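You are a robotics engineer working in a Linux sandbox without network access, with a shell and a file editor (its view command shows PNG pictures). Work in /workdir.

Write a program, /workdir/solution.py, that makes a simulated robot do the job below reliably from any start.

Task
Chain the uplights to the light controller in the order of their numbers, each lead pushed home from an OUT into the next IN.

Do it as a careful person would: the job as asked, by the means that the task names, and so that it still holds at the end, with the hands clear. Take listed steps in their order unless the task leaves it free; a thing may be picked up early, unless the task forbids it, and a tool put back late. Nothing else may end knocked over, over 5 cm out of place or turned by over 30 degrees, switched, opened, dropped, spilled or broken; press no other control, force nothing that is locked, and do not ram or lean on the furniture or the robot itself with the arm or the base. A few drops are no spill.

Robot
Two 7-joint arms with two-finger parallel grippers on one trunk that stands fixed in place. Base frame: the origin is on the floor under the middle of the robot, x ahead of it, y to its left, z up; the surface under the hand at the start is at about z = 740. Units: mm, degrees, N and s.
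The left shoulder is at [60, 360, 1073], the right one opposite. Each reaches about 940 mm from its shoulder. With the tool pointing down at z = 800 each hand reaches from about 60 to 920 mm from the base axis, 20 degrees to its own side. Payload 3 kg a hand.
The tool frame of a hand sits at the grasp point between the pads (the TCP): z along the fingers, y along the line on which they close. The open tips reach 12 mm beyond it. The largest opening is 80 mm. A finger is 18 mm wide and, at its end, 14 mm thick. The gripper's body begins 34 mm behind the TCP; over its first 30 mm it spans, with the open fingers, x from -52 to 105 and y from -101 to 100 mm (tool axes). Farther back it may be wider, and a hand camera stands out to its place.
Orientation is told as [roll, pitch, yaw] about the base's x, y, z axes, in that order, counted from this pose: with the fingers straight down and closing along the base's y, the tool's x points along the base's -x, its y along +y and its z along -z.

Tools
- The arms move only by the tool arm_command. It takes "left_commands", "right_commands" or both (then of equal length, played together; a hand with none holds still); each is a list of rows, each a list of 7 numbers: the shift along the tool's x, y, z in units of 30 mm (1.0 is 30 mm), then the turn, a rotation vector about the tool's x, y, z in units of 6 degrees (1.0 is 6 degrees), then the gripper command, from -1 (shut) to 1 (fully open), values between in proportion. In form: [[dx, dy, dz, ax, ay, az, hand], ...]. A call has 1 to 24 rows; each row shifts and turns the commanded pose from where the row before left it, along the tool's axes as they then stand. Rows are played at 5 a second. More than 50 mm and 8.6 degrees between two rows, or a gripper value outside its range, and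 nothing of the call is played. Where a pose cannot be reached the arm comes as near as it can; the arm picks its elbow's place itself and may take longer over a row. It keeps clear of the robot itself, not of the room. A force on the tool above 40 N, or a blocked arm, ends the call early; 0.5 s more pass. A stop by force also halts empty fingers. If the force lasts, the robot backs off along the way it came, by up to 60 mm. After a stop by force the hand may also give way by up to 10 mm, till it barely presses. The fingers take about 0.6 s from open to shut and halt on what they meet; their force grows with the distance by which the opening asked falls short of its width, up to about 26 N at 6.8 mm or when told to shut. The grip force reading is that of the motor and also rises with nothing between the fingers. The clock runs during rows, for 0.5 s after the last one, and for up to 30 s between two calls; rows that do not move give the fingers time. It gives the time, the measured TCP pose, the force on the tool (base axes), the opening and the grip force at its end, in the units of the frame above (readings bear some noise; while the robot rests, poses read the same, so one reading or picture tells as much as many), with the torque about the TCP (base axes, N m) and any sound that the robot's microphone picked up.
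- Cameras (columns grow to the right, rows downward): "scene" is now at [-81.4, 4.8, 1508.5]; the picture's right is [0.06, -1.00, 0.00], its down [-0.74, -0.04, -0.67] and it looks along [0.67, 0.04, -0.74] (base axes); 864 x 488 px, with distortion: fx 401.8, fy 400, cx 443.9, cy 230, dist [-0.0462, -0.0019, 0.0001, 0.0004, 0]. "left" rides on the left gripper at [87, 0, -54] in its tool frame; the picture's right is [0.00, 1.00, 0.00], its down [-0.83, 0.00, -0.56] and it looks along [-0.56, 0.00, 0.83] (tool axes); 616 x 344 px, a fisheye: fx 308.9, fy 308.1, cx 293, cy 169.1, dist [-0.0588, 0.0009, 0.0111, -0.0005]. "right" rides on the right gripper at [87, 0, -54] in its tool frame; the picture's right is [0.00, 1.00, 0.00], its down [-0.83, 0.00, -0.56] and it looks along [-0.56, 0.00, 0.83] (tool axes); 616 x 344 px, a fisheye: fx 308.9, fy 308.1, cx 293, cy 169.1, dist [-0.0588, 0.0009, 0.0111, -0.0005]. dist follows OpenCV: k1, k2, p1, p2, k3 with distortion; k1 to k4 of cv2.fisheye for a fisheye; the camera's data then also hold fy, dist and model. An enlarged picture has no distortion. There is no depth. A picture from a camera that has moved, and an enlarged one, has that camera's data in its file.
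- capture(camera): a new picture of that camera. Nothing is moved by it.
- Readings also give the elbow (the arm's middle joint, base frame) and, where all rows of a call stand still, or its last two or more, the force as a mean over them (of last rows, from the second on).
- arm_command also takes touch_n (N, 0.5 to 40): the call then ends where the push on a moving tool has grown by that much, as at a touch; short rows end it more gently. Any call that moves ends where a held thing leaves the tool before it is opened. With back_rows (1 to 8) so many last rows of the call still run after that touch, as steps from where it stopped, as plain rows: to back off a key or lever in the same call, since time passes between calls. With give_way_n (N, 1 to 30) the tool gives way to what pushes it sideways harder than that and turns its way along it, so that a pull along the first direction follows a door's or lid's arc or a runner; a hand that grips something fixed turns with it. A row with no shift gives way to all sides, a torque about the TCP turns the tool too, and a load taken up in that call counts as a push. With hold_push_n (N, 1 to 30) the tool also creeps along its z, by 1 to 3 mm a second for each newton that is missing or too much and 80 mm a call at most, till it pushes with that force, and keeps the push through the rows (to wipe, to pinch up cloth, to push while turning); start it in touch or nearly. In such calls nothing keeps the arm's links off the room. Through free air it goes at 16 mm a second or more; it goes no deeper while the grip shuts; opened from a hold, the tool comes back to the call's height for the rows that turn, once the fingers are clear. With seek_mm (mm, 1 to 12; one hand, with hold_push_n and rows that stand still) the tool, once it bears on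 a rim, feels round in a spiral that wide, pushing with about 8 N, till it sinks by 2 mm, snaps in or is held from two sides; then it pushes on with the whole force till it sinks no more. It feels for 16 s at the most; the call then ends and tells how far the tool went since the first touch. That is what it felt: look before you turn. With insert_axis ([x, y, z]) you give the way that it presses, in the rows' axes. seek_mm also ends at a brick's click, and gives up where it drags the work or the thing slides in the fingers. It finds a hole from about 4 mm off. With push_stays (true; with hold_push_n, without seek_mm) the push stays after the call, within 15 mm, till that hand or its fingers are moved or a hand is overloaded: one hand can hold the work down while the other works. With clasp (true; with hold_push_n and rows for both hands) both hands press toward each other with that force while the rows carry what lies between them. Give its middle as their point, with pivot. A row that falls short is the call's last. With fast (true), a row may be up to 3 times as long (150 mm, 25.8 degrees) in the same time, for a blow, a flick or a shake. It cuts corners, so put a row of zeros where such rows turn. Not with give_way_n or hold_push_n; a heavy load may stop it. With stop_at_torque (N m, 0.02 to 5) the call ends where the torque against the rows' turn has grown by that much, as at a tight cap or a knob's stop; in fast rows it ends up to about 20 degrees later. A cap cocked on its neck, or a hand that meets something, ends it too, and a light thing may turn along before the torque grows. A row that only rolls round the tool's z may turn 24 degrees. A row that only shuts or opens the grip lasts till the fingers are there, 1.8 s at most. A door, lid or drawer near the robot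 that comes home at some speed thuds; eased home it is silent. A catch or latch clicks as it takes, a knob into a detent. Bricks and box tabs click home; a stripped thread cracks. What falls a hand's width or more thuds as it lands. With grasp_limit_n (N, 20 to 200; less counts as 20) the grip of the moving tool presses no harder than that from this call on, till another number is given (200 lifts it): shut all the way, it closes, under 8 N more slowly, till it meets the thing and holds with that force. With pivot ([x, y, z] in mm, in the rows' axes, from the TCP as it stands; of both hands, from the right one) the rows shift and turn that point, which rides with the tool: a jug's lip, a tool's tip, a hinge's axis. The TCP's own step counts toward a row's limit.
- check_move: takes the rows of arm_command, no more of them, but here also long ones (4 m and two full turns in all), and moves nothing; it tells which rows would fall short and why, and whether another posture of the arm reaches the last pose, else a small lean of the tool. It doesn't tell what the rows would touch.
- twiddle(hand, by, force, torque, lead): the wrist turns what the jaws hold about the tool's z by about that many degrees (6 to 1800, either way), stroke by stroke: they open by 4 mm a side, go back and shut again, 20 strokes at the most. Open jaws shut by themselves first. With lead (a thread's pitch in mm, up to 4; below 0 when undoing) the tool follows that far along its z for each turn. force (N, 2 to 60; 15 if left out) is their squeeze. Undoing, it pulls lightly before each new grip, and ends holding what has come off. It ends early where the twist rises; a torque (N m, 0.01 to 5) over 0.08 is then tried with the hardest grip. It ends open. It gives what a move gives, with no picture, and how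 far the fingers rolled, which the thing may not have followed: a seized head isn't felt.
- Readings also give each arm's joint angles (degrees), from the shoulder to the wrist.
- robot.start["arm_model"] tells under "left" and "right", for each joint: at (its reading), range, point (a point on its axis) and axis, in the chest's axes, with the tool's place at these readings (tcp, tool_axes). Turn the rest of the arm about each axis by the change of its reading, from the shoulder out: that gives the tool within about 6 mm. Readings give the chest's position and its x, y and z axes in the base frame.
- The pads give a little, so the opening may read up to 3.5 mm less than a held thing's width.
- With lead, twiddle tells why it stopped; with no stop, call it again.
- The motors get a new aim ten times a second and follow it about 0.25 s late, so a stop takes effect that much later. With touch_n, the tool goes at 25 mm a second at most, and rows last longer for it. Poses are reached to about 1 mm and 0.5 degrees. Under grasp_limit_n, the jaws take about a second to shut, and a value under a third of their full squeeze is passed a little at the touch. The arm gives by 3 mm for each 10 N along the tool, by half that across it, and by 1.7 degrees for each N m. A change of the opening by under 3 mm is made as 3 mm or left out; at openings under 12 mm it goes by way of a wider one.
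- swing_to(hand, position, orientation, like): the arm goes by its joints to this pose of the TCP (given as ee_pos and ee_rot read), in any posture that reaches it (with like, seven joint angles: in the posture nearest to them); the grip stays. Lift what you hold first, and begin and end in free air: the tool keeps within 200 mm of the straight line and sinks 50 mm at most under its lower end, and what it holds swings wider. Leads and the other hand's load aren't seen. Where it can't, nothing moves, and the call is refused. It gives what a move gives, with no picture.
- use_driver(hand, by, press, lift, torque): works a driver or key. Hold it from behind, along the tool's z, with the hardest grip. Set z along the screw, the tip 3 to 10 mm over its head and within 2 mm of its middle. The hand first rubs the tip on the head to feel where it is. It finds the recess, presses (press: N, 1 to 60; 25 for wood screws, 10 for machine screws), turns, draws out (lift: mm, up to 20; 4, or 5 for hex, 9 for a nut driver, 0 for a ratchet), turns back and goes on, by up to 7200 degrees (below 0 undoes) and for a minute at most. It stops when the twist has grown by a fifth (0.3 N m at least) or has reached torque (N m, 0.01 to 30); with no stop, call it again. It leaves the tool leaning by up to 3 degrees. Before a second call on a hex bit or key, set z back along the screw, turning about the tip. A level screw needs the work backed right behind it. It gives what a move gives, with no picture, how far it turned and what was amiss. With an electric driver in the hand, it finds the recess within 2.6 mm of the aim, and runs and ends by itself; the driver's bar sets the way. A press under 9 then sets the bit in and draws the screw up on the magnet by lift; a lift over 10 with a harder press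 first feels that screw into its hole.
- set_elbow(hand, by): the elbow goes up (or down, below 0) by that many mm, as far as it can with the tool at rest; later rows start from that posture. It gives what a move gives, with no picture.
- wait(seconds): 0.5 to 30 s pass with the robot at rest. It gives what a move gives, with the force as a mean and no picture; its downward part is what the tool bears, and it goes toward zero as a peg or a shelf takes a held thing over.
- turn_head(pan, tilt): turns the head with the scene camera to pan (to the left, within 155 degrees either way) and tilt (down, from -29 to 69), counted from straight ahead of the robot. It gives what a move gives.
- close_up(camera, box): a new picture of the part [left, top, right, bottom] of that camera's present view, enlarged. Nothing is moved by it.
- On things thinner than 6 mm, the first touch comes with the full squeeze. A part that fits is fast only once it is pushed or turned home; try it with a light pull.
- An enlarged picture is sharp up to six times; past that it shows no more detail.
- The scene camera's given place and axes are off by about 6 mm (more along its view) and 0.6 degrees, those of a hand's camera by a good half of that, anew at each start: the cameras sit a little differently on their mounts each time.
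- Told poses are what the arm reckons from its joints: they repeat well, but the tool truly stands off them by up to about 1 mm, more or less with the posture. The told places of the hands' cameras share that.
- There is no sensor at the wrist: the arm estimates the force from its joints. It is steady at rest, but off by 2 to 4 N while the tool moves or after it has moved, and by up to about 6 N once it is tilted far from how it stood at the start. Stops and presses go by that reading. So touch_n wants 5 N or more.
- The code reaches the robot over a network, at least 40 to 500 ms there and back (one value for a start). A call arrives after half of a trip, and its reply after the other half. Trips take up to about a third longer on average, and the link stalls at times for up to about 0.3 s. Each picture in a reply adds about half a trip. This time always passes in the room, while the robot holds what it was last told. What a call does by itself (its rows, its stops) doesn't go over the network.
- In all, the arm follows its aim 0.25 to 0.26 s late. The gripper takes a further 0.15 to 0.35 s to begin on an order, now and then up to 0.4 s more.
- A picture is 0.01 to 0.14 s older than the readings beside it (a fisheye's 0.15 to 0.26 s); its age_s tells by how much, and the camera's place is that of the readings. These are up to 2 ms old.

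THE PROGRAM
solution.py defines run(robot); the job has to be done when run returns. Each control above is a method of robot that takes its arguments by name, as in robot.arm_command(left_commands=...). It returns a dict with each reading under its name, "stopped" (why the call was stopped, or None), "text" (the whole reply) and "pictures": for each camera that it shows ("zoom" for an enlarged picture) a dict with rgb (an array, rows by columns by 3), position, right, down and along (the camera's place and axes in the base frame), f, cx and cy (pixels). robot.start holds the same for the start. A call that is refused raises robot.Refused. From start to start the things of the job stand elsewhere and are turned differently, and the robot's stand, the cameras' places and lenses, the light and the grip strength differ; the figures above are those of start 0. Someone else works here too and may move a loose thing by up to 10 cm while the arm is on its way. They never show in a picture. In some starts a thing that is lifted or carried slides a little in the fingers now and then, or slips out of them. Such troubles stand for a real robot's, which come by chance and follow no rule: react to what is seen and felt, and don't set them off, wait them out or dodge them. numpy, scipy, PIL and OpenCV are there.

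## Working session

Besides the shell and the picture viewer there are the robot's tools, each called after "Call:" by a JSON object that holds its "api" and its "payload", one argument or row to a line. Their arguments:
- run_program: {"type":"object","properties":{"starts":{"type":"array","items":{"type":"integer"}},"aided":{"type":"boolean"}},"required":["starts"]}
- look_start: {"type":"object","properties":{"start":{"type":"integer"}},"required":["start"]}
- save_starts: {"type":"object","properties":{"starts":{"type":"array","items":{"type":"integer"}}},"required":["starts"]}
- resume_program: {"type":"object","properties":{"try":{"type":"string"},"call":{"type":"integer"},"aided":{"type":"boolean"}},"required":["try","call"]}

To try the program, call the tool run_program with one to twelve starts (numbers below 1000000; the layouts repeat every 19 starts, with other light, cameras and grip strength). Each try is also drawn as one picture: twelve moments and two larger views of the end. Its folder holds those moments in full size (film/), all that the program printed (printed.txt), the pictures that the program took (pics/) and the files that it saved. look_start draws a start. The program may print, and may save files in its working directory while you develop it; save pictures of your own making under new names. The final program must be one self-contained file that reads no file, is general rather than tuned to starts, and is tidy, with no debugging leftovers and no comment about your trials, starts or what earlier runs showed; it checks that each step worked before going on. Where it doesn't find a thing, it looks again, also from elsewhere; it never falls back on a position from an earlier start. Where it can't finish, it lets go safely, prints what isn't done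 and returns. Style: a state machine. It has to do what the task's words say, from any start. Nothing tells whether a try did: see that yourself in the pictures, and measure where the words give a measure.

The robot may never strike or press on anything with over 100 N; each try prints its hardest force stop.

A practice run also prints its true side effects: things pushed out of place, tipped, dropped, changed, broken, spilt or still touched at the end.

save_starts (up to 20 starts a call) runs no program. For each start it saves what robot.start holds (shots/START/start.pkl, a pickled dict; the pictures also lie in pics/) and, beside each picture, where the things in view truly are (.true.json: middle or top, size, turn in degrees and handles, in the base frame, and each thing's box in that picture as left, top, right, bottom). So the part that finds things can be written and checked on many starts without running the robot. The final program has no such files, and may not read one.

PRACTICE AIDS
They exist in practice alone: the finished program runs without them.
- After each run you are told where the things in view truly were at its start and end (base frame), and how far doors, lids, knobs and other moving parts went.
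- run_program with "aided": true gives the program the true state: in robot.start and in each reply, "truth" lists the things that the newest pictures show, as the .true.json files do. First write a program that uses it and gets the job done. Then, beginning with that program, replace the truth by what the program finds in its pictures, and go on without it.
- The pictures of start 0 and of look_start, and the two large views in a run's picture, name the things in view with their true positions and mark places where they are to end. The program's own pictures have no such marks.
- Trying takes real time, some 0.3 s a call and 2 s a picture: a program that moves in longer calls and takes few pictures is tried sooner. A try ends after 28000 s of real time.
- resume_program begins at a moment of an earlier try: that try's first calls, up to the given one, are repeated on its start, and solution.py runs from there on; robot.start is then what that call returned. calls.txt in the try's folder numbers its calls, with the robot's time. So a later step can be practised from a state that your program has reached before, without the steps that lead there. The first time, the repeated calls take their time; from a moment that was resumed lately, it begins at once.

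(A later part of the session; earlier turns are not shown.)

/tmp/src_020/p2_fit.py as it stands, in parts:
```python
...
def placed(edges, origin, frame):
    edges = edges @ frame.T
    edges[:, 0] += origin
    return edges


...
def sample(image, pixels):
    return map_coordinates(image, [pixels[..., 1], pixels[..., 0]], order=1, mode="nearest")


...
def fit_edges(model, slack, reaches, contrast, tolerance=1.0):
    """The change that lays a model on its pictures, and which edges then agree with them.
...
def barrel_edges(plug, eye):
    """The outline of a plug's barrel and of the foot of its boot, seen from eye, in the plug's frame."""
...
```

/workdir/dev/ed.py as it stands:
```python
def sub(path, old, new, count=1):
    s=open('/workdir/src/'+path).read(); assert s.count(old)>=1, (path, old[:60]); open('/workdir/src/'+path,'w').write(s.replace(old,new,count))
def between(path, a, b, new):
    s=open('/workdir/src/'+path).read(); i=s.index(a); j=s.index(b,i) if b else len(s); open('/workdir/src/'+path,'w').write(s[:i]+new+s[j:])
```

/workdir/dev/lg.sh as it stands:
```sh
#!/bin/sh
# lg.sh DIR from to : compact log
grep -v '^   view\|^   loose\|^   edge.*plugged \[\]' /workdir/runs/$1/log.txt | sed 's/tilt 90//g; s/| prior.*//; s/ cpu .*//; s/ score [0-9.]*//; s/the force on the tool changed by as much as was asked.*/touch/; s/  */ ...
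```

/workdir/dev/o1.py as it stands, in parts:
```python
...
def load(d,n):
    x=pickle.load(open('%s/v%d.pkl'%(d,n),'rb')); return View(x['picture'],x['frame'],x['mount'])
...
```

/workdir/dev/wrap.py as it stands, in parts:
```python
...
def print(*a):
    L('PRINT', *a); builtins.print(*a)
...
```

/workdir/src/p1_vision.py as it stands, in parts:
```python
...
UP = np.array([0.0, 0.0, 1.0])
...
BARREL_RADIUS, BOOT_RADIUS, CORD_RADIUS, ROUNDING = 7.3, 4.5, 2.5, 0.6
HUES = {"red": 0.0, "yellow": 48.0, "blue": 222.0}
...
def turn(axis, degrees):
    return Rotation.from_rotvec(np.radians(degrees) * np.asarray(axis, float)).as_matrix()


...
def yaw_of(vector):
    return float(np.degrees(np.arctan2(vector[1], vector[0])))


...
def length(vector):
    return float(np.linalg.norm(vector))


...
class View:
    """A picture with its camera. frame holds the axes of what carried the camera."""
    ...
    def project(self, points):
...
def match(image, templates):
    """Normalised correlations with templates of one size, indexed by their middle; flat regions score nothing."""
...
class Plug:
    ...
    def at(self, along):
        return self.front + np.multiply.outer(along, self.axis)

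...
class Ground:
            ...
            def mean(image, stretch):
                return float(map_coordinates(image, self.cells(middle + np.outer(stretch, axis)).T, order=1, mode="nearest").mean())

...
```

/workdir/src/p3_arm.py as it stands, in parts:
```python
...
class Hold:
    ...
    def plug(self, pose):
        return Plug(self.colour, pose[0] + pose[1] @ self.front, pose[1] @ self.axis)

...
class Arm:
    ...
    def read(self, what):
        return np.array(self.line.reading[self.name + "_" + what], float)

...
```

View /workdir/v/a.png

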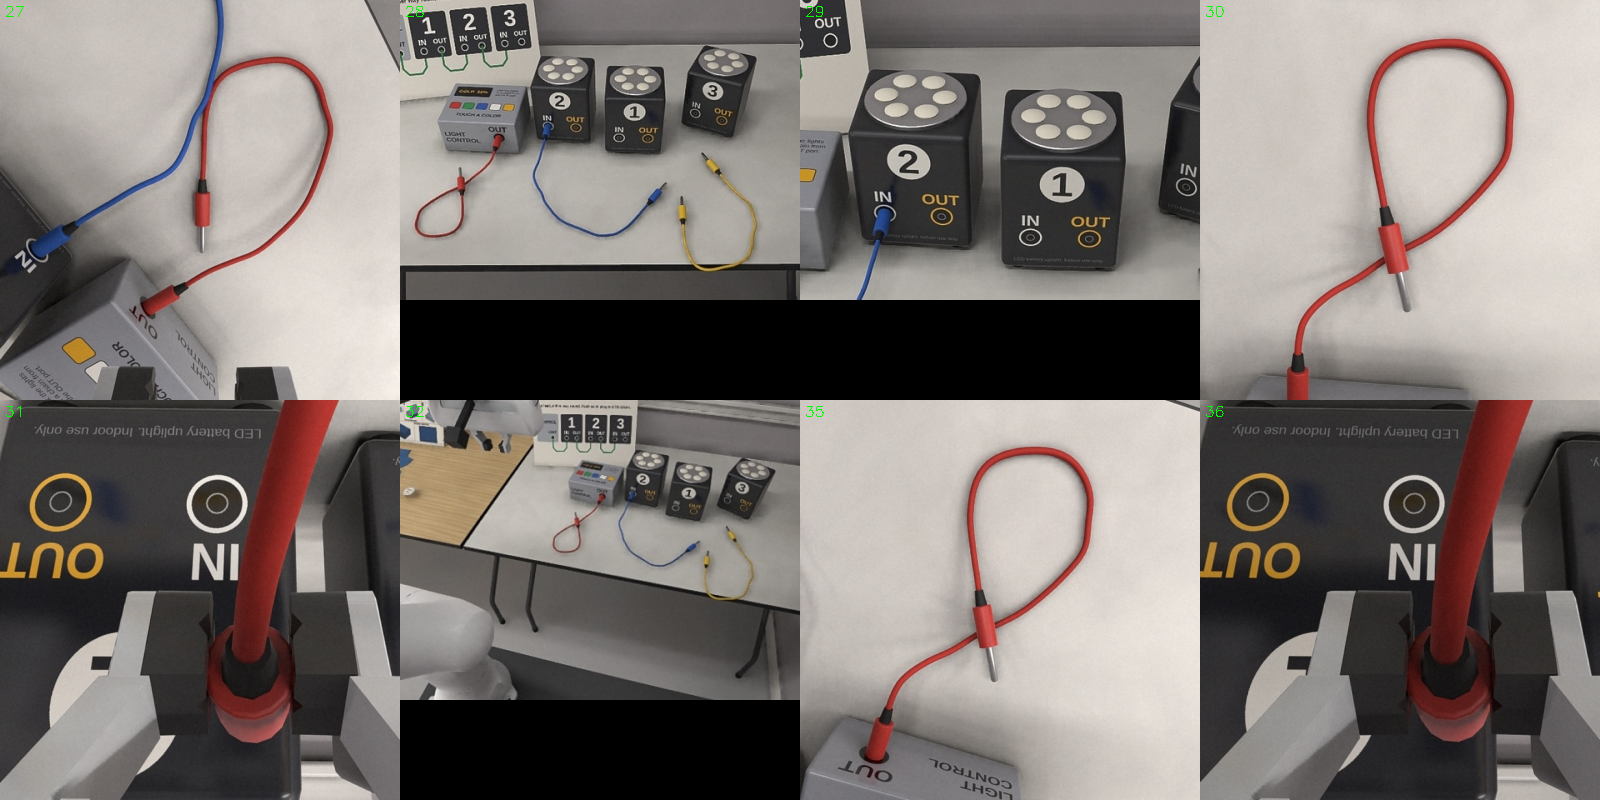

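```bash
cd /workdir
cat dev/o1.py | head -40; cat > dev/h1.py <<'EOF'
import pickle,glob,time,sys,re,os
for f in sorted(glob.glob('src/p*.py')): exec(open(f).read())
cases=[]
for d in sorted(glob.glob('runs/0[12]*_start*')):
    if not os.path.exists(d+'/log.txt'): continue
    L=open(d+'/log.txt').read().split('\n')
    for i,l in enumerate(L):
        m=re.match(r'== aim .*\) (\w+) J',l)
        if m:
            v=next((x for x in L[i+1:i+4] if x.startswith('   view')),None)
            if v: cases.append((d,int(v.split()[1]),m.group(1)))
print(len(cases))
out=[]
for d,n,c in cases:
    p=pickle.load(open('%s/v%d.pkl'%(d,n),'rb'))
    v=View(p['picture'],p['frame'],p['mount'])
    T=[a for a in p['truth'] if a['name']==c+' plug' and a['centre'][2]>795]
    if not T: print(d,n,'no truth'); continue
    a=min(T,key=lambda a:length(np.array(a['centre'])-v.eye))
    out.append((d,n,c,a))
    print(d[5:],n,c,a['centre'],a['yaw'],a.get('tilt'))
pickle.dump(out,open('dev/held.pkl','wb'))
EOF
python3 dev/h1.py | tail -50
```

```text
import pickle,glob,time
for f in sorted(glob.glob('src/p[1-6]*.py')): exec(open(f).read())
def load(d,n):
    x=pickle.load(open('%s/v%d.pkl'%(d,n),'rb')); return View(x['picture'],x['frame'],x['mount'])
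class R:
    Refused=KeyError
    start=pickle.load(open('shots/0/start.pkl','rb'))
class H:
    def __init__(s,*v): s.v=list(v)
    def look(s,*a): return s.v.pop(0)
if __name__=='__main__':
  d='runs/017_start0'
  for a in (11,15,19):
    j=Job(R); t=time.time(); j.bench=b=Bench(H(load(d,a),load(d,a+1)),None,None); print('bench',time.time()-t,b.wall.y,{k:b.gap(k) for k in b.plugged})
    j.snapped={(0,'OUT')}; t=time.time(); s=j.plan(); e=j.errand; print(s.__name__,e.socket,e.arm.name,np.round(e.posture),e.shifting,e.roll,e.twist,time.time()-t)
    if s==j.inspect:
      for sh in (False,True):
        e.shifting=sh; cord=cord_from(e.plug,b.cords[e.plug.colour]); t=time.time()
        e.choose_grasp(cord,others_among(b.cords,e.plug,cord),[]); print('  ',e.grasp.pose[0].round(),e.place[0].round(),[p[0].round() for p in e.lifting],e.arm.linkage.room_along(np.array(e.posture),[e.arm.overview(e.plug)]+e.way()),time.time()-t)
      print([(p[0].round(),p[1][:,2].round(2)) for p in e.grasp.shedding(np.array([e.plug.at(-5.)]*5))])
021_start2 17 blue [668.0, 95.0, 852.0] -92.0 90
021_start2 24 red [684.0, 246.0, 812.0] -84.0 90
021_start2 28 red [684.0, -63.0, 853.0] -95.0 90
021_start2 32 blue [676.0, -152.0, 853.0] -96.0 90
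021_start2 36 yellow [574.0, -224.0, 852.0] -92.0 90
021_start2 43 yellow [665.0, 5.0, 853.0] -92.0 90
021_start6 15 blue [603.0, 247.0, 851.0] -92.0 90
021_start6 20 yellow [600.0, 156.0, 852.0] -91.0 90
021_start6 25 red [630.0, 378.0, 812.0] -83.0 90
021_start6 30 red [613.0, 64.0, 853.0] -84.0 90
021_start6 35 blue [628.0, -24.0, 852.0] -83.0 90
021_start6 39 yellow [665.0, -21.0, 851.0] -115.0 90
021_start6 40 yellow [665.0, -21.0, 851.0] -115.0 90
021_start6 45 yellow [663.0, -19.0, 854.0] -114.0 91
021_start6 46 yellow [666.0, -23.0, 852.0] -114.0 90
021_start6 51 yellow [666.0, -21.0, 852.0] -113.0 90
021_start6 56 yellow [668.0, -21.0, 852.0] -114.0 90
021_start6 57 yellow [667.0, -21.0, 851.0] -113.0 90
021_start6 58 yellow [666.0, -22.0, 851.0] -112.0 91
021_start6 63 yellow [665.0, -20.0, 852.0] -113.0 92
021_start6 68 yellow [666.0, -19.0, 853.0] -113.0 91
021_start6 69 yellow [668.0, -21.0, 852.0] -114.0 91
021_start6 70 yellow [667.0, -21.0, 851.0] -113.0 91
021_start6 75 yellow [666.0, -22.0, 852.0] -113.0 90
021_start6 76 yellow [667.0, -22.0, 851.0] -113.0 90
021_start6 77 yellow [667.0, -22.0, 850.0] -113.0 90
021_start6 82 yellow [667.0, -21.0, 853.0] -114.0 90
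021_start6 83 yellow [666.0, -23.0, 852.0] -114.0 90
021_start6 88 yellow [666.0, -20.0, 851.0] -114.0 91
021_start6 93 yellow [664.0, -18.0, 853.0] -113.0 90
021_start6 94 yellow [667.0, -23.0, 852.0] -114.0 89
021_start6 95 yellow [667.0, -22.0, 851.0] -113.0 92
021_start6 100 yellow [665.0, -21.0, 852.0] -114.0 90
021_start6 105 yellow [668.0, -21.0, 852.0] -114.0 90
021_start6 110 yellow [665.0, -20.0, 854.0] -114.0 94
021_start6 115 yellow [663.0, -18.0, 853.0] -113.0 90
021_start6 120 yellow [665.0, -21.0, 853.0] -113.0 94
022_start25 17 blue [603.0, 248.0, 851.0] -92.0 90
022_start25 22 yellow [599.0, 159.0, 852.0] -92.0 90
022_start25 27 red [631.0, 380.0, 813.0] -83.0 90
022_start25 32 red [614.0, 69.0, 851.0] -83.0 90
022_start25 37 blue [628.0, -22.0, 853.0] -83.0 90
022_start25 41 yellow [700.0, -75.0, 852.0] -101.0 92
022_start34 20 blue [706.0, 152.0, 853.0] -94.0 90
022_start34 24 red [673.0, 306.0, 810.0] -94.0 92
022_start34 31 red [665.0, -10.0, 862.0] -92.0 97
022_start34 36 red [666.0, -9.0, 862.0] -92.0 97
022_start34 41 red [662.0, -11.0, 862.0] -93.0 98
022_start34 46 red [665.0, -10.0, 863.0] -93.0 97
022_start34 51 red [664.0, -10.0, 862.0] -93.0 97
```

```bash
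cd /workdir && cat > /tmp/e2.py <<'EOF'
exec(open('dev/ed.py').read())
between('p2_fit.py', 'def fit_plug(', None, '''def hue_image(view, colour):
    """How strongly each pixel shows a lead's colour."""
    hue = np.cos(np.radians(HUES[colour] - np.array([0.0, 120.0, 240.0])))
    return np.maximum(cv2.GaussianBlur(view.rgb, (0, 0), 1.0) / view.tint @ hue, 0.0)


def between_fingers(edges):
    return edges[np.abs(edges[:, 0, 1]) < BARREL_RADIUS - 1.2]


def fit_plug(view, plug, slack, reaches, choose=np.asarray):
    """The plug as it lies best on its barrel's outline, or on a chosen part of it, and the share that agrees.

    slack holds the shifts along, across and up, then pitch and yaw."""
    image, edges = hue_image(view, plug.colour), choose(barrel_edges(plug, view.eye))

    def model(change):
        moved = plug.moved(change)
        return [(view, image, placed(edges, moved.front, moved.frame))]

    change, agree = fit_edges(model, np.array(slack), reaches, 12.0, 1.5)
    return plug.moved(change), float(agree.mean())


def fit_held(view, plug):
    """The plug between the fingers, which may have slid or tipped from its supposed place, and the share that agrees."""
    image, choices = hue_image(view, plug.colour), []
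    for along, up, pitch in itertools.product(np.arange(-12.0, 13.0, 4.0), np.arange(-12.0, 14.0, 0.8), np.arange(-20.0, 21.0, 4.0)):
        rough = plug.moved([along, 0.0, up, pitch, 0.0])
        edges = placed(between_fingers(barrel_edges(rough, view.eye)), rough.front, rough.frame)
        inside, outside = (sample(image, view.project(edges[:, 0] + side * edges[:, 2])) for side in (0.9, -0.9))
        choices.append((np.clip(inside - outside, -20.0, 40.0).mean() - 0.1 * length([along, up, pitch]), rough))
    rough = max(choices, key=lambda choice: choice[0])[1]
    return fit_plug(view, rough, (2.0, 2.0, 2.0, 3.0, 0.5), (1.5, 0.8), between_fingers)
''')
EOF
python3 /tmp/e2.py; cat > dev/h2.py <<'EOF'
import pickle,glob,time,sys,re,os
for f in sorted(glob.glob('src/p*.py')): exec(open(f).read())
rng=np.random.default_rng(0)
C=pickle.load(open('dev/held.pkl','rb'))
C=[c for c in C if not (c[0].endswith('021_start6') and c[1]>46 and c[1] not in (110,120)) and not c[0][5:8] in ('017',)]
E=[]
for d,n,c,a in C:
    p=pickle.load(open('%s/v%d.pkl'%(d,n),'rb'))
    v=View(p['picture'],p['frame'],p['mount'])
    pitch=a['tilt']-90; axis=turn(UP,a['yaw']+90)@turn([0,1,0],-pitch)[:,0]
    T=Plug(c,np.array(a['centre'])+7*axis,axis)
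    yaw=yaw_of(np.cross(p['frame'][:,1],UP))
    def err(q): return np.append((q.at(-20)-T.at(-20))@T.frame,np.degrees(np.arcsin(q.axis[2]))-pitch)
    T0=Plug(c,T.front,turn(UP,yaw)@turn([0,1,0],-pitch)[:,0])
    base,s0=fit_plug(v,T0,(2.0,2.0,2.0,3.0,0.5),(3.0,1.5,0.8),between_fingers)
    line='%s %3d %-6s old %s %.2f |'%(d[5:],n,c,err(base).round(1),s0)
    for k in range(2):
        ch=np.array([rng.uniform(-8,8),0,rng.uniform(-9,9),rng.uniform(-12,12),0])*(k>0)
        T1=base.moved(ch); t=time.time()
        q,s=fit_held(v,T1); line+=' %s %.2f'%(err(q).round(1),s); E.append((k,*(err(q)-err(base)),s))
    print(line,'%.1fs'%(time.time()-t))
E=np.array(E)
for k in (0,1): print(k,E[E[:,0]==k].mean(axis=0).round(2),E[E[:,0]==k].std(axis=0).round(2))
EOF
python3 dev/h2.py
```

```text
019_start0  14 red    old [ 0.3  0.5 -0.2  0.1] 0.86 | [-0.   0.5 -0.2  0.1] 0.86 [ 1.1  0.5 -0.3  0.3] 0.86 6.3s
019_start0  18 red    old [-0.5  0.7 -1.   0.3] 0.86 | [-0.8  0.7 -1.   0.2] 0.86 [-1.   0.7 -1.   0.2] 0.86 4.1s
019_start0  22 blue   old [ 1.3 -0.3 -1.1 -0.3] 0.82 | [ 1.  -0.3 -1.1 -0.4] 0.84 [ 1.3 -0.3 -1.1 -0.3] 0.84 6.9s
019_start0  29 blue   old [-0.4  0.8 -0.9 -0.4] 0.86 | [-0.8  0.8 -0.9 -0.4] 0.86 [-1.   0.8 -0.8 -0.5] 0.86 5.3s
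019_start0  36 yellow old [ 0.4  0.2 -0.3 -0.1] 0.88 | [ 0.4  0.2 -0.3 -0. ] 0.88 [ 0.4  0.2 -0.3 -0.1] 0.88 6.3s
019_start0  40 yellow old [31.2  0.5 -0.8 -0.9] 0.67 | [26.2  0.6 -1.1 -0.6] 0.84 [25.7  0.6 -1.2 -0.5] 0.84 5.8s
019_start6  14 red    old [-0.1  0.  -0.2  0.4] 0.86 | [-0.5  0.  -0.2  0.4] 0.86 [-0.3  0.  -0.2  0.4] 0.86 5.6s
020_start4  14 red    old [ 0.7 -0.6 -0.6  0.3] 0.84 | [ 0.8 -0.6 -0.6  0.3] 0.84 [ 0.6 -0.6 -0.6  0.3] 0.84 6.3s
020_start4  18 red    old [ 0.  -0.4 -1.  -0.2] 0.88 | [-0.3 -0.4 -0.9 -0.3] 0.88 [ 0.2 -0.4 -1.  -0.2] 0.88 7.1s
020_start4  25 blue   old [-0.3  0.4 -1.2 -0.7] 0.86 | [-0.6  0.4 -1.1 -0.7] 0.86 [-0.2  0.4 -1.2 -0.7] 0.86 6.0s
020_start4  38 blue   old [ 0.7 -0.5 -0.5 -0.2] 0.88 | [ 0.7 -0.5 -0.5 -0.1] 0.88 [ 0.5 -0.5 -0.4 -0.2] 0.88 6.1s
020_start6  14 red    old [-0.2 -0.4 -0.2 -0.3] 0.86 | [-0.6 -0.4 -0.2 -0.3] 0.86 [-0.2 -0.4 -1.1 -4.6] 0.76 6.7s
020_start6  18 red    old [-0.9 -0.2 -0.8 -0.1] 0.86 | [-1.3 -0.3 -0.7 -0.1] 0.86 [-1.4 -0.3 -0.7 -0.1] 0.86 5.9s
020_start6  22 blue   old [ 0.5  1.6 -1.6  0.3] 0.74 | [ 0.1  1.6 -1.5  0.2] 0.76 [ 0.1  1.6 -1.5  0.2] 0.76 6.0s
021_start2  17 blue   old [-0.   0.5 -0.8 -0.5] 0.84 | [ 0.2  0.5 -1.4 -3.1] 0.68 [-0.2  0.5 -1.  -1.5] 0.68 6.4s
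021_start2  24 red    old [ 0.6  0.4 -0.7  0.1] 0.86 | [ 0.7  0.4 -0.7  0.1] 0.86 [ 1.2  0.4 -0.7  0.2] 0.86 6.1s
021_start2  28 red    old [ 0.5 -0.4 -1.2 -0.3] 0.82 | [ 0.1 -0.4 -1.2 -0.4] 0.82 [ 0.2 -0.4 -1.2 -0.3] 0.84 6.0s
021_start2  32 blue   old [ 0.  -0.4 -1.3 -0.1] 0.86 | [-0.4 -0.4 -1.2 -0.2] 0.86 [ 0.6 -0.3 -1.4  0. ] 0.88 4.1s
021_start2  36 yellow old [ 0.3 -0.6 -1.5  0.4] 0.86 | [ 0.3 -0.6 -1.5  0.4] 0.86 [ 0.3 -0.6 -1.5  0.4] 0.86 5.3s
021_start2  43 yellow old [ 0.1 -1.4 -1.1 -0.3] 0.84 | [ 0.5 -1.4 -1.1 -0.3] 0.82 [ 0.1 -1.4 -1.1 -0.3] 0.84 5.6s
021_start6  15 blue   old [-0.9 -0.9 -0.  -0.2] 0.86 | [-1.2 -0.9  0.  -0.2] 0.86 [-0.9 -0.9 -0.  -0.1] 0.86 5.1s
021_start6  20 yellow old [-0.3 -0.  -0.5  0. ] 0.88 | [-0.3 -0.  -0.5  0. ] 0.88 [-0.4 -0.  -0.5  0. ] 0.88 5.8s
021_start6  25 red    old [-0.5 -0.4 -0.3  0.3] 0.86 | [-0.4 -0.4 -0.8 -2.1] 0.74 [-0.5 -0.4 -0.9 -2.8] 0.72 5.9s
021_start6  30 red    old [-0.5 -0.2 -0.6 -0.4] 0.86 | [-0.7 -0.2 -0.6 -0.4] 0.86 [-0.7 -0.2 -0.6 -0.4] 0.86 3.7s
021_start6  35 blue   old [ 0.3  2.2 -1.1 -0.2] 0.82 | [-0.3  2.2 -1.  -0.3] 0.78 [ 0.3  2.2 -1.1 -0.2] 0.80 5.0s
021_start6  39 yellow old [ 0.1  1.8 -1.6 -0.6] 0.86 | [-0.2  1.8 -1.5 -0.6] 0.88 [ 0.4  1.8 -1.6 -0.5] 0.88 6.1s
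021_start6  40 yellow old [-0.2  0.8 -1.2 -0.4] 0.88 | [-0.6  0.8 -1.2 -0.5] 0.88 [-0.1  0.8 -1.3 -0.4] 0.88 5.9s
021_start6  45 yellow old [ 0.5  1.3 -1.7 -0.4] 0.88 | [ 0.2  1.3 -1.7 -0.5] 0.88 [ 0.2  1.3 -1.7 -0.5] 0.88 5.5s
021_start6  46 yellow old [ 0.4  1.9 -1.9  0.2] 0.88 | [ 0.4  1.9 -1.8  0.2] 0.88 [ 0.4  1.9 -1.9  0.2] 0.88 6.3s
021_start6 110 yellow old [ 0.2  2.  -1.4 -0.2] 0.88 | [-0.1  2.  -1.3 -0.2] 0.88 [ 0.3  2.  -1.4 -0.1] 0.88 6.5s
021_start6 120 yellow old [ 0.1  1.7 -1.5 -0.4] 0.88 | [-0.2  1.7 -1.4 -0.5] 0.88 [ 0.1  1.7 -1.4 -0.5] 0.88 6.1s
022_start25  17 blue   old [ 0.8 -2.7 -0.1  0.2] 0.84 | [ 0.6 -2.6 -0.1  0.2] 0.86 [ 1.1 -2.7 -0.2  0.3] 0.86 6.6s
022_start25  22 yellow old [ 0.7 -2.3 -0.   0. ] 0.86 | [ 0.9 -2.3 -0.   0.1] 0.86 [ 0.5 -2.3 -0.   0.1] 0.86 6.6s
022_start25  27 red    old [ 1.4 -2.6  0.1  0.1] 0.86 | [ 1.7 -2.5  0.   0.1] 0.86 [ 1.3 -2.5 -0.2 -1.5] 0.72 7.1s
022_start25  32 red    old [ 0.3 -3.1 -0.4  0.2] 0.86 | [-0.1 -3.1 -0.4  0.2] 0.86 [-0.  -3.1 -0.4  0.2] 0.86 6.9s
022_start25  37 blue   old [-0.8  0.6 -0.6 -0.1] 0.80 | [-1.2  0.6 -0.5 -0.2] 0.80 [-0.9  0.6 -0.6 -0.2] 0.80 6.4s
022_start25  41 yellow old [-1.2  0.4 -0.1 -0.5] 0.86 | [-1.6  0.4 -0.  -0.6] 0.86 [-2.1  0.4  0.  -0.7] 0.86 5.9s
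022_start34  20 blue   old [-1.1 -2.  -1.9 -0.4] 0.88 | [-1.5 -2.  -1.8 -0.5] 0.88 [-1.7 -2.  -1.8 -0.5] 0.88 6.2s
022_start34  24 red    old [0.1 0.6 0.2 0.2] 0.88 | [0.1 0.6 0.2 0.2] 0.88 [0.1 0.6 0.2 0.2] 0.88 6.1s
022_start34  31 red    old [-0.4 -0.2  0.7  0.3] 0.88 | [-0.5 -0.2  0.7  0.3] 0.88 [-0.4 -0.2  0.7  0.3] 0.88 6.4s
022_start34  36 red    old [-0.4  0.3  1.  -0.4] 0.88 | [-0.5  0.3  1.  -0.4] 0.88 [-0.4  0.3  1.  -0.4] 0.88 6.1s
022_start34  41 red    old [ 0.1 -0.   0.2 -0.1] 0.88 | [ 0.1 -0.   0.2 -0.1] 0.88 [ 0.2 -0.   0.2 -0.1] 0.88 5.7s
022_start34  46 red    old [-0.4 -0.7  0.2 -0.1] 0.88 | [-0.5 -0.7  0.2 -0.1] 0.88 [-1.  -0.7  0.3 -0.2] 0.88 5.0s
022_start34  51 red    old [-0.5 -0.7  0.5 -0.6] 0.88 | [-0.9 -0.7  0.5 -0.6] 0.88 [-1.2 -0.7  0.6 -0.7] 0.88 5.7s
0 [ 0.   -0.3   0.   -0.01 -0.14  0.85] [0.   0.76 0.02 0.13 0.52 0.04]
1 [ 1.   -0.21  0.   -0.04 -0.23  0.85] [0.   0.87 0.02 0.19 0.82 0.05]
```

```bash
cd /workdir && grep -h "calibrate_h" runs/02[12]_start*/log.txt | cut -c1-150; dev/lg.sh 022_start25 | awk '/errand blue \[603/{f=1} f' | head -42;  dev/lg.sh 022_start25 | awk '/errand yellow \[ 655/{f=1} f' | head -42
```

```text
   calibrate_hand [0.58, -2.46, 6.05, -0.15, 0.15, 0.03] [758.9  46.7 740.8] -2.49 0.98 err [0.3 0.9] yaw 0.5
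   calibrate_hand [2.9, -4.27, -1.55, 0.26, 0.16, -0.01] [ 665.2 -273.0  739.7] -2.14 0.98 err [ 0.6 -1.4] yaw -0.1
   calibrate_head [12.11, 8.4, -4.03, 0.64, -0.5, -0.04] 0.90
   calibrate_hand [-6.62, 1.8, 6.65, -0.08, -0.02, -0.29] [693.0 199.2 740.7] -1.30 0.97 err [-0.5 -0.3] yaw -0.3
   calibrate_hand [0.52, 4.1, -3.07, -0.08, 0.25, -0.03] [ 774.7 -115.6  739.4] -23.55 0.92 err [-0.   1.5] yaw -0.5
   calibrate_head [13.39, 2.36, 18.97, -0.03, -0.11, -0.46] 1.00
   calibrate_hand [3.37, 1.64, 2.82, 0.06, -0.32, -0.03] [694.4 199.4 740.6] -1.12 0.96 err [0.9 0.1] yaw -0.1
   calibrate_hand [-6.07, 0.58, 5.66, -0.1, 0.03, 0.21] [ 773.1 -115.9  740.4] -23.39 0.91 err [-1.5  1.3] yaw -0.4
   calibrate_head [1.79, -0.52, 5.27, -0.3, -0.01, 0.91] 1.00
   calibrate_hand [1.55, 1.56, -0.44, -0.23, 0.51, -0.23] [795.4  96.6 739.9] -5.64 0.98 err [-0.4 -0.5] yaw -0.6
   calibrate_hand [0.81, -2.12, 3.74, 0.33, 0.14, 0.12] [ 828.9 -231.3  740.7] -25.10 0.96 err [0.5 0.2] yaw -0.1
   calibrate_head [-2.15, 0.68, 1.38, 0.29, 0.14, 0.29] 0.96
 errand blue [603.0 142.6] 0.00 (2, 'IN') [[72, 263], [112, 2], [111, 2]]
 roll_and_twist 0.00 12.00 9.60 clear 55.41
 posture L 25.92 3
== inspect #47 t 87.10 left (2, 'IN') blue J [1, -43, 2, 138, 1, 85, 2] op 80.00
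 swing left [ 567.0 142.6 1010.0] J [93, 43, -85, 111, 44, 81, -8] off [3, 44, 138] dt 10.50
 fit_plug [599.0 140.5 747.3] 0.74 share 0.82 moved [-1.1 -0.6 -0.0] pitch -0.00 dyaw 0.74 err [ 2. -1.6 0.3] yaw -0.3 
 best_grasp [572.1 140.2 747.3] 0.74 28.00 14.60 cost 0.00 gap 30.63 clear 13.80
 shifting False lifting 2 place [567.5 140.1 756.5]
== take #50 t 98.60 left (2, 'IN') blue J [93, 43, -85, 111, 44, 81, -8] op 80.00
== aim #56 t 108.20 left (2, 'IN') blue J [101, 54, -61, 134, 100, 21, -36] op 13.30
 locate_device uplight [696.7 197.3 740.0] -1.45 share 0.64 moved [ 1.7 -2.4 -0.1] 0.04 err [ 3.2 -2.3] yaw -0.5
 fit_plug [611.1 245.2 850.9] -1.61 share 0.86 moved [-0.9 -1.2 -0.8] pitch 0.26 dyaw -0.01 err [ 1.1 -2.6 -0.1] yaw 0.4 
== enter #59 t 111.30 left (2, 'IN') blue J [92, 52, -69, 136, 103, 30, -56] op 13.30
 roll_and_twist 0.00 12.00 9.60 clear 54.59
 #63 d 13.09 off [-0.1 -0.3] F [ 2.8 1.2 -0.3] op 13.50 err [ 1.7 -2.2 -0.1] yaw -0.4 | err [ 3.2 -2.3] yaw -0.5
== push #63 t 118.80 left (2, 'IN') blue J [78, 63, -60, 120, 106, 31, -53] op 13.50
 #64 d 15.90 off [-0.3 -0.2] F [3.7 1.4 0.4] op 13.50 err [ 1.5 -2.4 -0.1] yaw -0.3 | err [ 3.2 -2.3] yaw -0.5
 #65 d 17.65 off [0.2 0.1] F [9.5 0.5 1.8] op 13.50 err [ 1.2 -2.1 0.2] yaw 0.4 tilt 89 | err [ 3.2 -2.3] yaw -0.5
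 #66 d 18.55 off [-0.1 0.5] F [12.3 1.7 2.2] op 13.50 err [ 2.1 -2.3 0.5] yaw 0.6 tilt 89 | err [ 3.2 -2.3] yaw -0.5
 #67 d 20.75 off [-0.0 0.6] F [5.5 0.9 0.4] op 13.50 err [ 1.3 -2.3 0.6] yaw -0.2 tilt 89 | err [ 3.2 -2.3] yaw 0.5
 #68 d 22.48 off [0.1 0.4] F [ 4.2 1.3 -0.3] op 13.50 err [ 2.1 -2.2 0.5] yaw 0.7 tilt 89 | err [ 3.2 -2.3] yaw 0.5
 #69 d 25.63 off [0.5 0.4] F [7.5 2.0 0.6] op 13.50 err [ 2.2 -1.9 0.4] yaw 0.5 tilt 89 | err [ 3.2 -2.3] yaw 0.5
 ! arm_command #70 None snap
 #70 d 27.78 off [0.5 0.4] F [5.3 2.1 1.5] op 13.50 err [ 2.4 -2. 0.5] yaw 0.6 | err [ 3.2 -2.3] yaw 0.5
== let_go #70 t 134.30 left (2, 'IN') blue J [74, 60, -56, 116, 102, 27, -52] op 13.50
== survey #72 t 138.60
 swing left [ 380.0 340.0 1200.0] J [1, -44, 2, 139, 1, 85, 2] off [0] dt 3.70
 devices 0:[728, 365] 6.8 () 1:[713, 33] 6.9 () 2:[695, 200] -1.6 () 3:[781, -137] -11.2 ()
 edge [417.1 120.5 740.1] wall -473.42 plugged [((2, 'IN'), 'blue', 0.9, 0.6)]
== plan #76 t 143.30
 under True
 errand yellow [608.6 84.7] 15.00 (2, 'OUT') [[131, 319], [97], [2, 110]]
 roll_and_twist 0.00 12.00 9.60 clear 21.64
 posture L 23.98 3
== inspect #77 t 143.30 left (2, 'OUT') yellow J [1, -44, 2, 139, 1, 85, 2] op 23.40
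 swing left [ 573.8 75.4 1010.0] J [90, 41, -77, 105, 45, 81, 14] off [3, 80, 34] dt 10.60
 fit_plug [606.0 80.9 747.3] 13.55 share 0.95 moved [-1.2 -0.5 -0.0] pitch -0.00 dyaw -1.45 err [ 1.9 -1.3 -0.7] yaw 0.5 
 best_grasp [579.9 74.6 747.3] 13.55 28.00 14.60 cost 0.00 gap 58.82 clear 13.80
 shifting False lifting 2 place [575.4 73.5 756.5]
== take #80 t 154.90 left (2, 'OUT') yellow J [90, 41, -77, 105, 45, 81, 14] op 23.40
== aim #86 t 164.90 left (2, 'OUT') yellow J [103, 58, -60, 127, 73, 20, 6] op 13.50
 locate_device uplight [696.0 197.4 739.6] -1.62 share 0.79 moved [ 0.9 -2.6 -0.5] 0.03 err [ 2.5 -2.3] yaw 0.4
 errand yellow [ 655.1 -123.4] -30.00 (3, 'IN') [[], [], [96]]
 roll_and_twist 40.50 6.00 5.63 clear 4.50
 posture R 23.11 1
== inspect #201 t 392.50 right (3, 'IN') yellow J [6, -39, 14, 135, 9, 84, 15] op 23.60
 swing right [ 623.9 -105.4 1010.0] J [78, 41, -71, 98, 45, 80, 26] off [2] dt 9.10
 fit_plug [ 652.0 -123.4 747.3] -25.25 share 1.00 moved [-0.7 -0.7 -0.0] pitch -0.00 dyaw -2.75 err [-0.5 0.4 -0.7] yaw -0.3 
 best_grasp [ 627.7 -111.9 747.3] -25.25 28.00 14.60 cost 0.00 gap 62.96 clear 13.80
 shifting False lifting 2 place [ 623.6 -109.9 756.5]
== take #204 t 402.70 right (3, 'IN') yellow J [78, 41, -70, 98, 45, 80, 26] op 23.60
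== aim #209 t 411.40 right (3, 'IN') yellow J [94, 59, -59, 122, 61, 23, 23] op 13.50
 locate_device uplight [ 782.1 -138.0 739.1] -11.16 share 0.84 moved [ 1.3 -0.6 -0.9] 0.10 err [ 0.5 -0.1] yaw -0.2
 fit_plug [705.7 -75.8 851.9] -11.28 share 0.86 moved [-0.4 0.2 -0.4] pitch 1.46 dyaw -0.38 err [-1.3 0.4 -0.2] yaw -0.3 tilt 92 
== enter #212 t 414.10 right (3, 'IN') yellow J [82, 57, -57, 109, 58, 24, 8] op 13.50
 roll_and_twist 39.00 6.00 5.60 clear 6.20
 ! arm_command #216 stopped in row 11 (right hand): touch
 #216 d 9.33 off [-0.1 -0.6] F [ 0.4 -0.7 0.5] op 13.50 err [-1.1 0.3 -0.2] yaw -1.6 tilt 91 | err [ 0.5 -0.1] yaw -0.2
== push #216 t 424.00 right (3, 'IN') yellow J [51, 53, -33, 97, 124, 29, -54] op 13.50
 #217 d 10.09 off [-0.1 -0.4] F [ 4.2 -1.1 1.8] op 13.50 err [-1.4 -0.1 0. ] yaw -2.1 tilt 91 | err [ 0.5 -0.1] yaw -0.2
 #218 d 14.68 off [-0.7 0.2] F [ 1.4 -3.5 1.4] op 13.50 err [-0.9 -0.5 -0.4] yaw -2.1 tilt 91 | err [ 0.5 -0.1] yaw -0.2
 #219 d 15.97 off [-0.6 0.4] F [ 5.4 -1.5 -0.1] op 13.50 err [-0.8 0.4 -0.2] yaw -1.9 tilt 91 | err [ 0.5 -0.1] yaw -0.2
 #220 d 17.37 off [-0.4 0.1] F [ 8.7 -0.8 -0.3] op 13.50 err [-1.3 0.3 0.6] yaw -1.8 tilt 91 | err [ 0.5 -0.1] yaw -0.2
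 #221 d 18.53 off [-0.2 0.1] F [11.2 0.6 -1.5] op 13.50 err [-1.2 0.3 -0.5] yaw -1.8 tilt 91 | err [ 0.5 -0.1] yaw -0.2
 #222 d 19.72 off [-0.0 -0.0] F [ 7.7 -1.2 -1.1] op 13.50 err [-1. 0.3 -0.6] yaw -1.7 tilt 91 | err [ 0.5 -0.1] yaw -0.2
 #223 d 22.55 off [-0.3 0.3] F [ 6.4 -0.6 -1.1] op 13.50 err [-0.3 0.6 -0.3] yaw -1.9 tilt 91 | err [ 0.5 -0.1] yaw -0.2
 #224 d 25.02 off [-0.0 0.3] F [ 6.6 -0.5 -0.1] op 13.50 err [-0.7 0.3 -0.4] yaw -1.9 tilt 91 | err [ 0.5 -0.1] yaw -0.2
 #225 d 26.57 off [-0.1 0.2] F [ 8.6 -1.1 -0.4] op 13.50 err [-1.2 -0.1 -0.4] yaw -1.7 tilt 91 | err [ 0.5 -0.1] yaw -0.2
 ! arm_command #226 None snap
 #226 d 28.35 off [-0.3 0.2] F [ 5.2 -1.7 -0.4] op 13.50 err [-0.6 0.4 -0.4] yaw -1.8 tilt 91 | err [0.5 0.9] yaw -0.2
== let_go #226 t 446.40 right (3, 'IN') yellow J [46, 54, -29, 93, 119, 27, -52] op 13.50
== survey #228 t 450.50
 swing right [ 380.0 -213.4 1200.0] J [6, -39, 14, 135, 9, 84, 16] off [0] dt 2.60
 devices 0:[728, 365] 6.7 () 1:[713, 33] 6.9 () 2:[695, 200] -1.6 () 3:[781, -137] -11.3 ()
 edge [417.2 120.5 740.1] wall -473.43 plugged [((0, 'OUT'), 'red', 0.77, -0.5), ((1, 'IN'), 'red', 0.88, 0.9), ((1, 'OUT'), 'blue', 0.89, 0.5), ((2, 'IN'), 'blue', 0.89, 1.0), ((2, 'OUT'), 
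== plan #232 t 454.10
== report #232 t 454.10
real 1052.10
```

```bash
cd /workdir && grep -B12 -A8 "limit at 40" runs/022_start34/log.txt | grep -v "loose\|view" | cut -c1-220;  dev/lg.sh 022_start34 | awk '/nudge for/{f=1} f' | head -30; grep -h "fit_plug" runs/02[12]_start*/log.txt | awk '$0 ~ / (85|81)[0-9]\.[0-9]\]/' | sed 's/.*moved//; s/pitch.*//' | tr -d '\n'
```

```text
== plan #206 t 432.10
   errand red [657.4 299.4] 45.00 (1, 'IN')  [[999], [81], [54, 106]]
   roll_and_twist 0.00 12.00 9.60 clear 51.50
   posture L 22.82 2 cpu 0.74
== inspect #206 t 432.10 left (1, 'IN') red J [1, -43, 2, 138, 1, 85, 2] op 23.80
   swing left [ 631.9  273.9 1010.0] J [70, 33, -74, 109, 40, 74, 26] off [2, 52] dt 9.40
   fit_plug [646.2 299.1 747.3] 44.19 share 1.00 moved [-0.6  0.3 -0.0] pitch 0.00 dyaw -0.81 err [  3.1   2.9 -10.7] yaw 0.2 tilt 97 | prior err [  3.8   2.4 -10.7] yaw 1.0 tilt 97
   best_grasp [627.0 280.4 747.3] 54.19 28.00 14.60 cost 1.00 gap 4.18 clear 13.80
   shifting False lifting 2 place [623.6 277.2 756.5]
== take #209 t 442.60 left (1, 'IN') red J [70, 33, -74, 109, 40, 74, 26] op 23.80
   ! arm_command #212 stopped in row 5 (left hand): the force on the tool passed its limit at 40 N (the readings are from after the stop); the commanded pose is now the measured one None
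== aim #214 t 452.30 left (1, 'IN') red J [84, 57, -62, 129, 51, 25, 43] op 13.90
   locate_device uplight [757.9 -60.3 739.8] -2.76 share 0.88 moved [-0.2 -0.2 -0.3] -0.30 score 0.73 err [ 1.3 -0.3] yaw 0.2
   fit_plug [675.5 -11.1 854.5] -2.45 share 0.08 moved [2.0 0.6 1.5] pitch 1.29 dyaw 0.01 err [ 3.4 -0.6 -8.8] yaw 0.6 tilt 97 | prior err [  1.5  -1.2 -10. ] yaw 0.5 tilt 97
PRINT Setback in aim: the red plug sits badly in the fingers
== recover #217 t 457.10 left (1, 'IN') red J [80, 48, -46, 109, 44, 16, 8] op 13.90
== lay_down #217 t 457.10 left (1, 'IN') red J [80, 48, -46, 109, 44, 16, 8] op 13.90
== let_go #219 t 464.70 left (1, 'IN') red J [68, 58, -46, 123, 60, 11, 26] op 13.90
 nudge for (2, 'OUT') 1 [749.0 -23.2 792.1] [13.8 5.9 0.0] moved 10.07 to [761.5 -62.3 740.1] -1.65 right
== make_room #35 t 59.60
 swing right [ 685.9 -25.9 1010.0] J [92, 56, -76, 103, 62, 44, -7] off [3, 140, 84, 51] dt 22.70
== let_go #40 t 90.70
== survey #42 t 94.40
 swing right [ 380.0 -315.6 1200.0] J [2, -43, 4, 138, 3, 85, 4] off [0] dt 3.90
 devices 0:[762, 274] -4.5 () 1:[757, -60] -2.4 () 2:[795, 96] -5.0 () 3:[829, -232] -24.7 ()
== plan #46 t 99.40
 errand yellow [640.5 -23.7] 30.00 (2, 'OUT') aside [[999, 999], [90, 6], [2, 107]]
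 roll_and_twist 0.00 12.00 8.85 clear 6.99
 posture R 30.00 4
== inspect #47 t 99.40 right (2, 'OUT') yellow J [2, -43, 4, 138, 3, 85, 4] op 24.10
 swing right [ 609.3 -41.7 1010.0] J [26, 24, 5, 93, -2, 73, 2] off [1, 41, 47, 85] dt 10.80
 fit_plug [637.9 -23.9 747.3] 31.10 share 1.00 moved [-1.1 0.3 -0.0] pitch -0.00 dyaw 1.10 err [ 1.9 -0.6 0.3] yaw 0.1 
 best_grasp [614.9 -37.8 747.3] 31.10 28.00 14.60 cost 0.00 gap 22.76 clear 13.80
 free_spot [ 592.9 -158.9 747.3] -9.09
 shifting True lifting 2 place [ 561.8 -154.0 756.5]
== take #50 t 111.40 right (2, 'OUT') yellow J [26, 24, 5, 93, -2, 73, 2] op 24.10
== lay_down #56 t 122.00 right (2, 'OUT') yellow J [31, 31, -1, 130, -6, -9, 5] op 13.90
== let_go #58 t 127.10 right (2, 'OUT') yellow J [56, 41, -24, 136, 21, -14, 27] op 13.90
== survey #60 t 131.10
 swing right [ 380.0 -315.7 1200.0] J [2, -43, 4, 138, 3, 85, 5] off [0] dt 4.60
 devices 0:[762, 274] -4.5 () 1:[757, -60] -2.4 () 2:[795, 96] -5.1 () 3:[829, -232] -24.7 ()
== plan #64 t 136.90
 errand blue [648.7 110.4] -7.50 (2, 'IN') [[75, 283], [86, 6], [47, 106]]
 roll_and_twist 25.50 12.00 9.34 clear 13.13
 posture L 20.61 3
== inspect #64 t 136.90 left (2, 'IN') blue J [1, -44, 2, 139, 1, 85, 2] op 79.90
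 swing left [ 613.0 115.1 1010.0] J [-28, 32, 60, 100, -25, 74, 33] off [1, 130, 57] dt 9.60
 fit_plug [645.8 113.3 747.3] -3.93 share 0.84 moved [-1.6 -0.7 -0.0] pitch -0.00 dyaw -3.93 err [ 0.7 0.8 -0.7] yaw 0.1 
 [-1.8  0.2 -0.8]  [-0.2  1.3 -0.6]  [ 0.2 -1.0 -1.0]  [-0.2 -0.8 -1.0]  [-0.6 -0.5 -0.4]  [-1.1 -0.9 -1.2]  [-1.2 -0.7 -0.8]  [-1.0  0.0 -0.0]  [-0.7 -0.3  0.2]  [-2.4 -0.2 -0.6]  [ 1.5  0.9 -0.9]  [-0.4  0.7 -1.4]  [-0.1  0.8 -0.3]  [ 0.8  1.6 -1.9]  [ 0.6  0.8 -2.2]  [-0.0  0.5 -1.7]  [ 0.9  1.0 -1.4]  [-0.5  0.1 -0.4]  [ 0.5  0.9 -1.9]  [ 0.6  1.0 -1.4]  [ 0.1  1.2 -1.0]  [ 0.2 -0.7 -0.0]  [-0.3  0.4  0.4]  [-0.3  1.7 -1.2]  [-0.3  1.2  0.0]  [-0.5  1.3 -1.0]  [ 0.3  1.7 -0.1]  [-0.9 -1.2 -0.8]  [-2.0 -0.8 -0.0]  [-0.6 -1.0  0.3]  [-1.9 -1.1 -0.2]  [-0.2  0.4 -0.2]  [-0.4  0.2 -0.4]  [-2.4  0.2 -1.5]  [ 0.1  0.4 -1.5]  [0.4 0.2 0.5]  [-1.9 -0.5  0.3]  [ 0.9 -0.3  0.7]  [2.0 0.6 1.5]  [-0.5  0.5 -0.9] 
```

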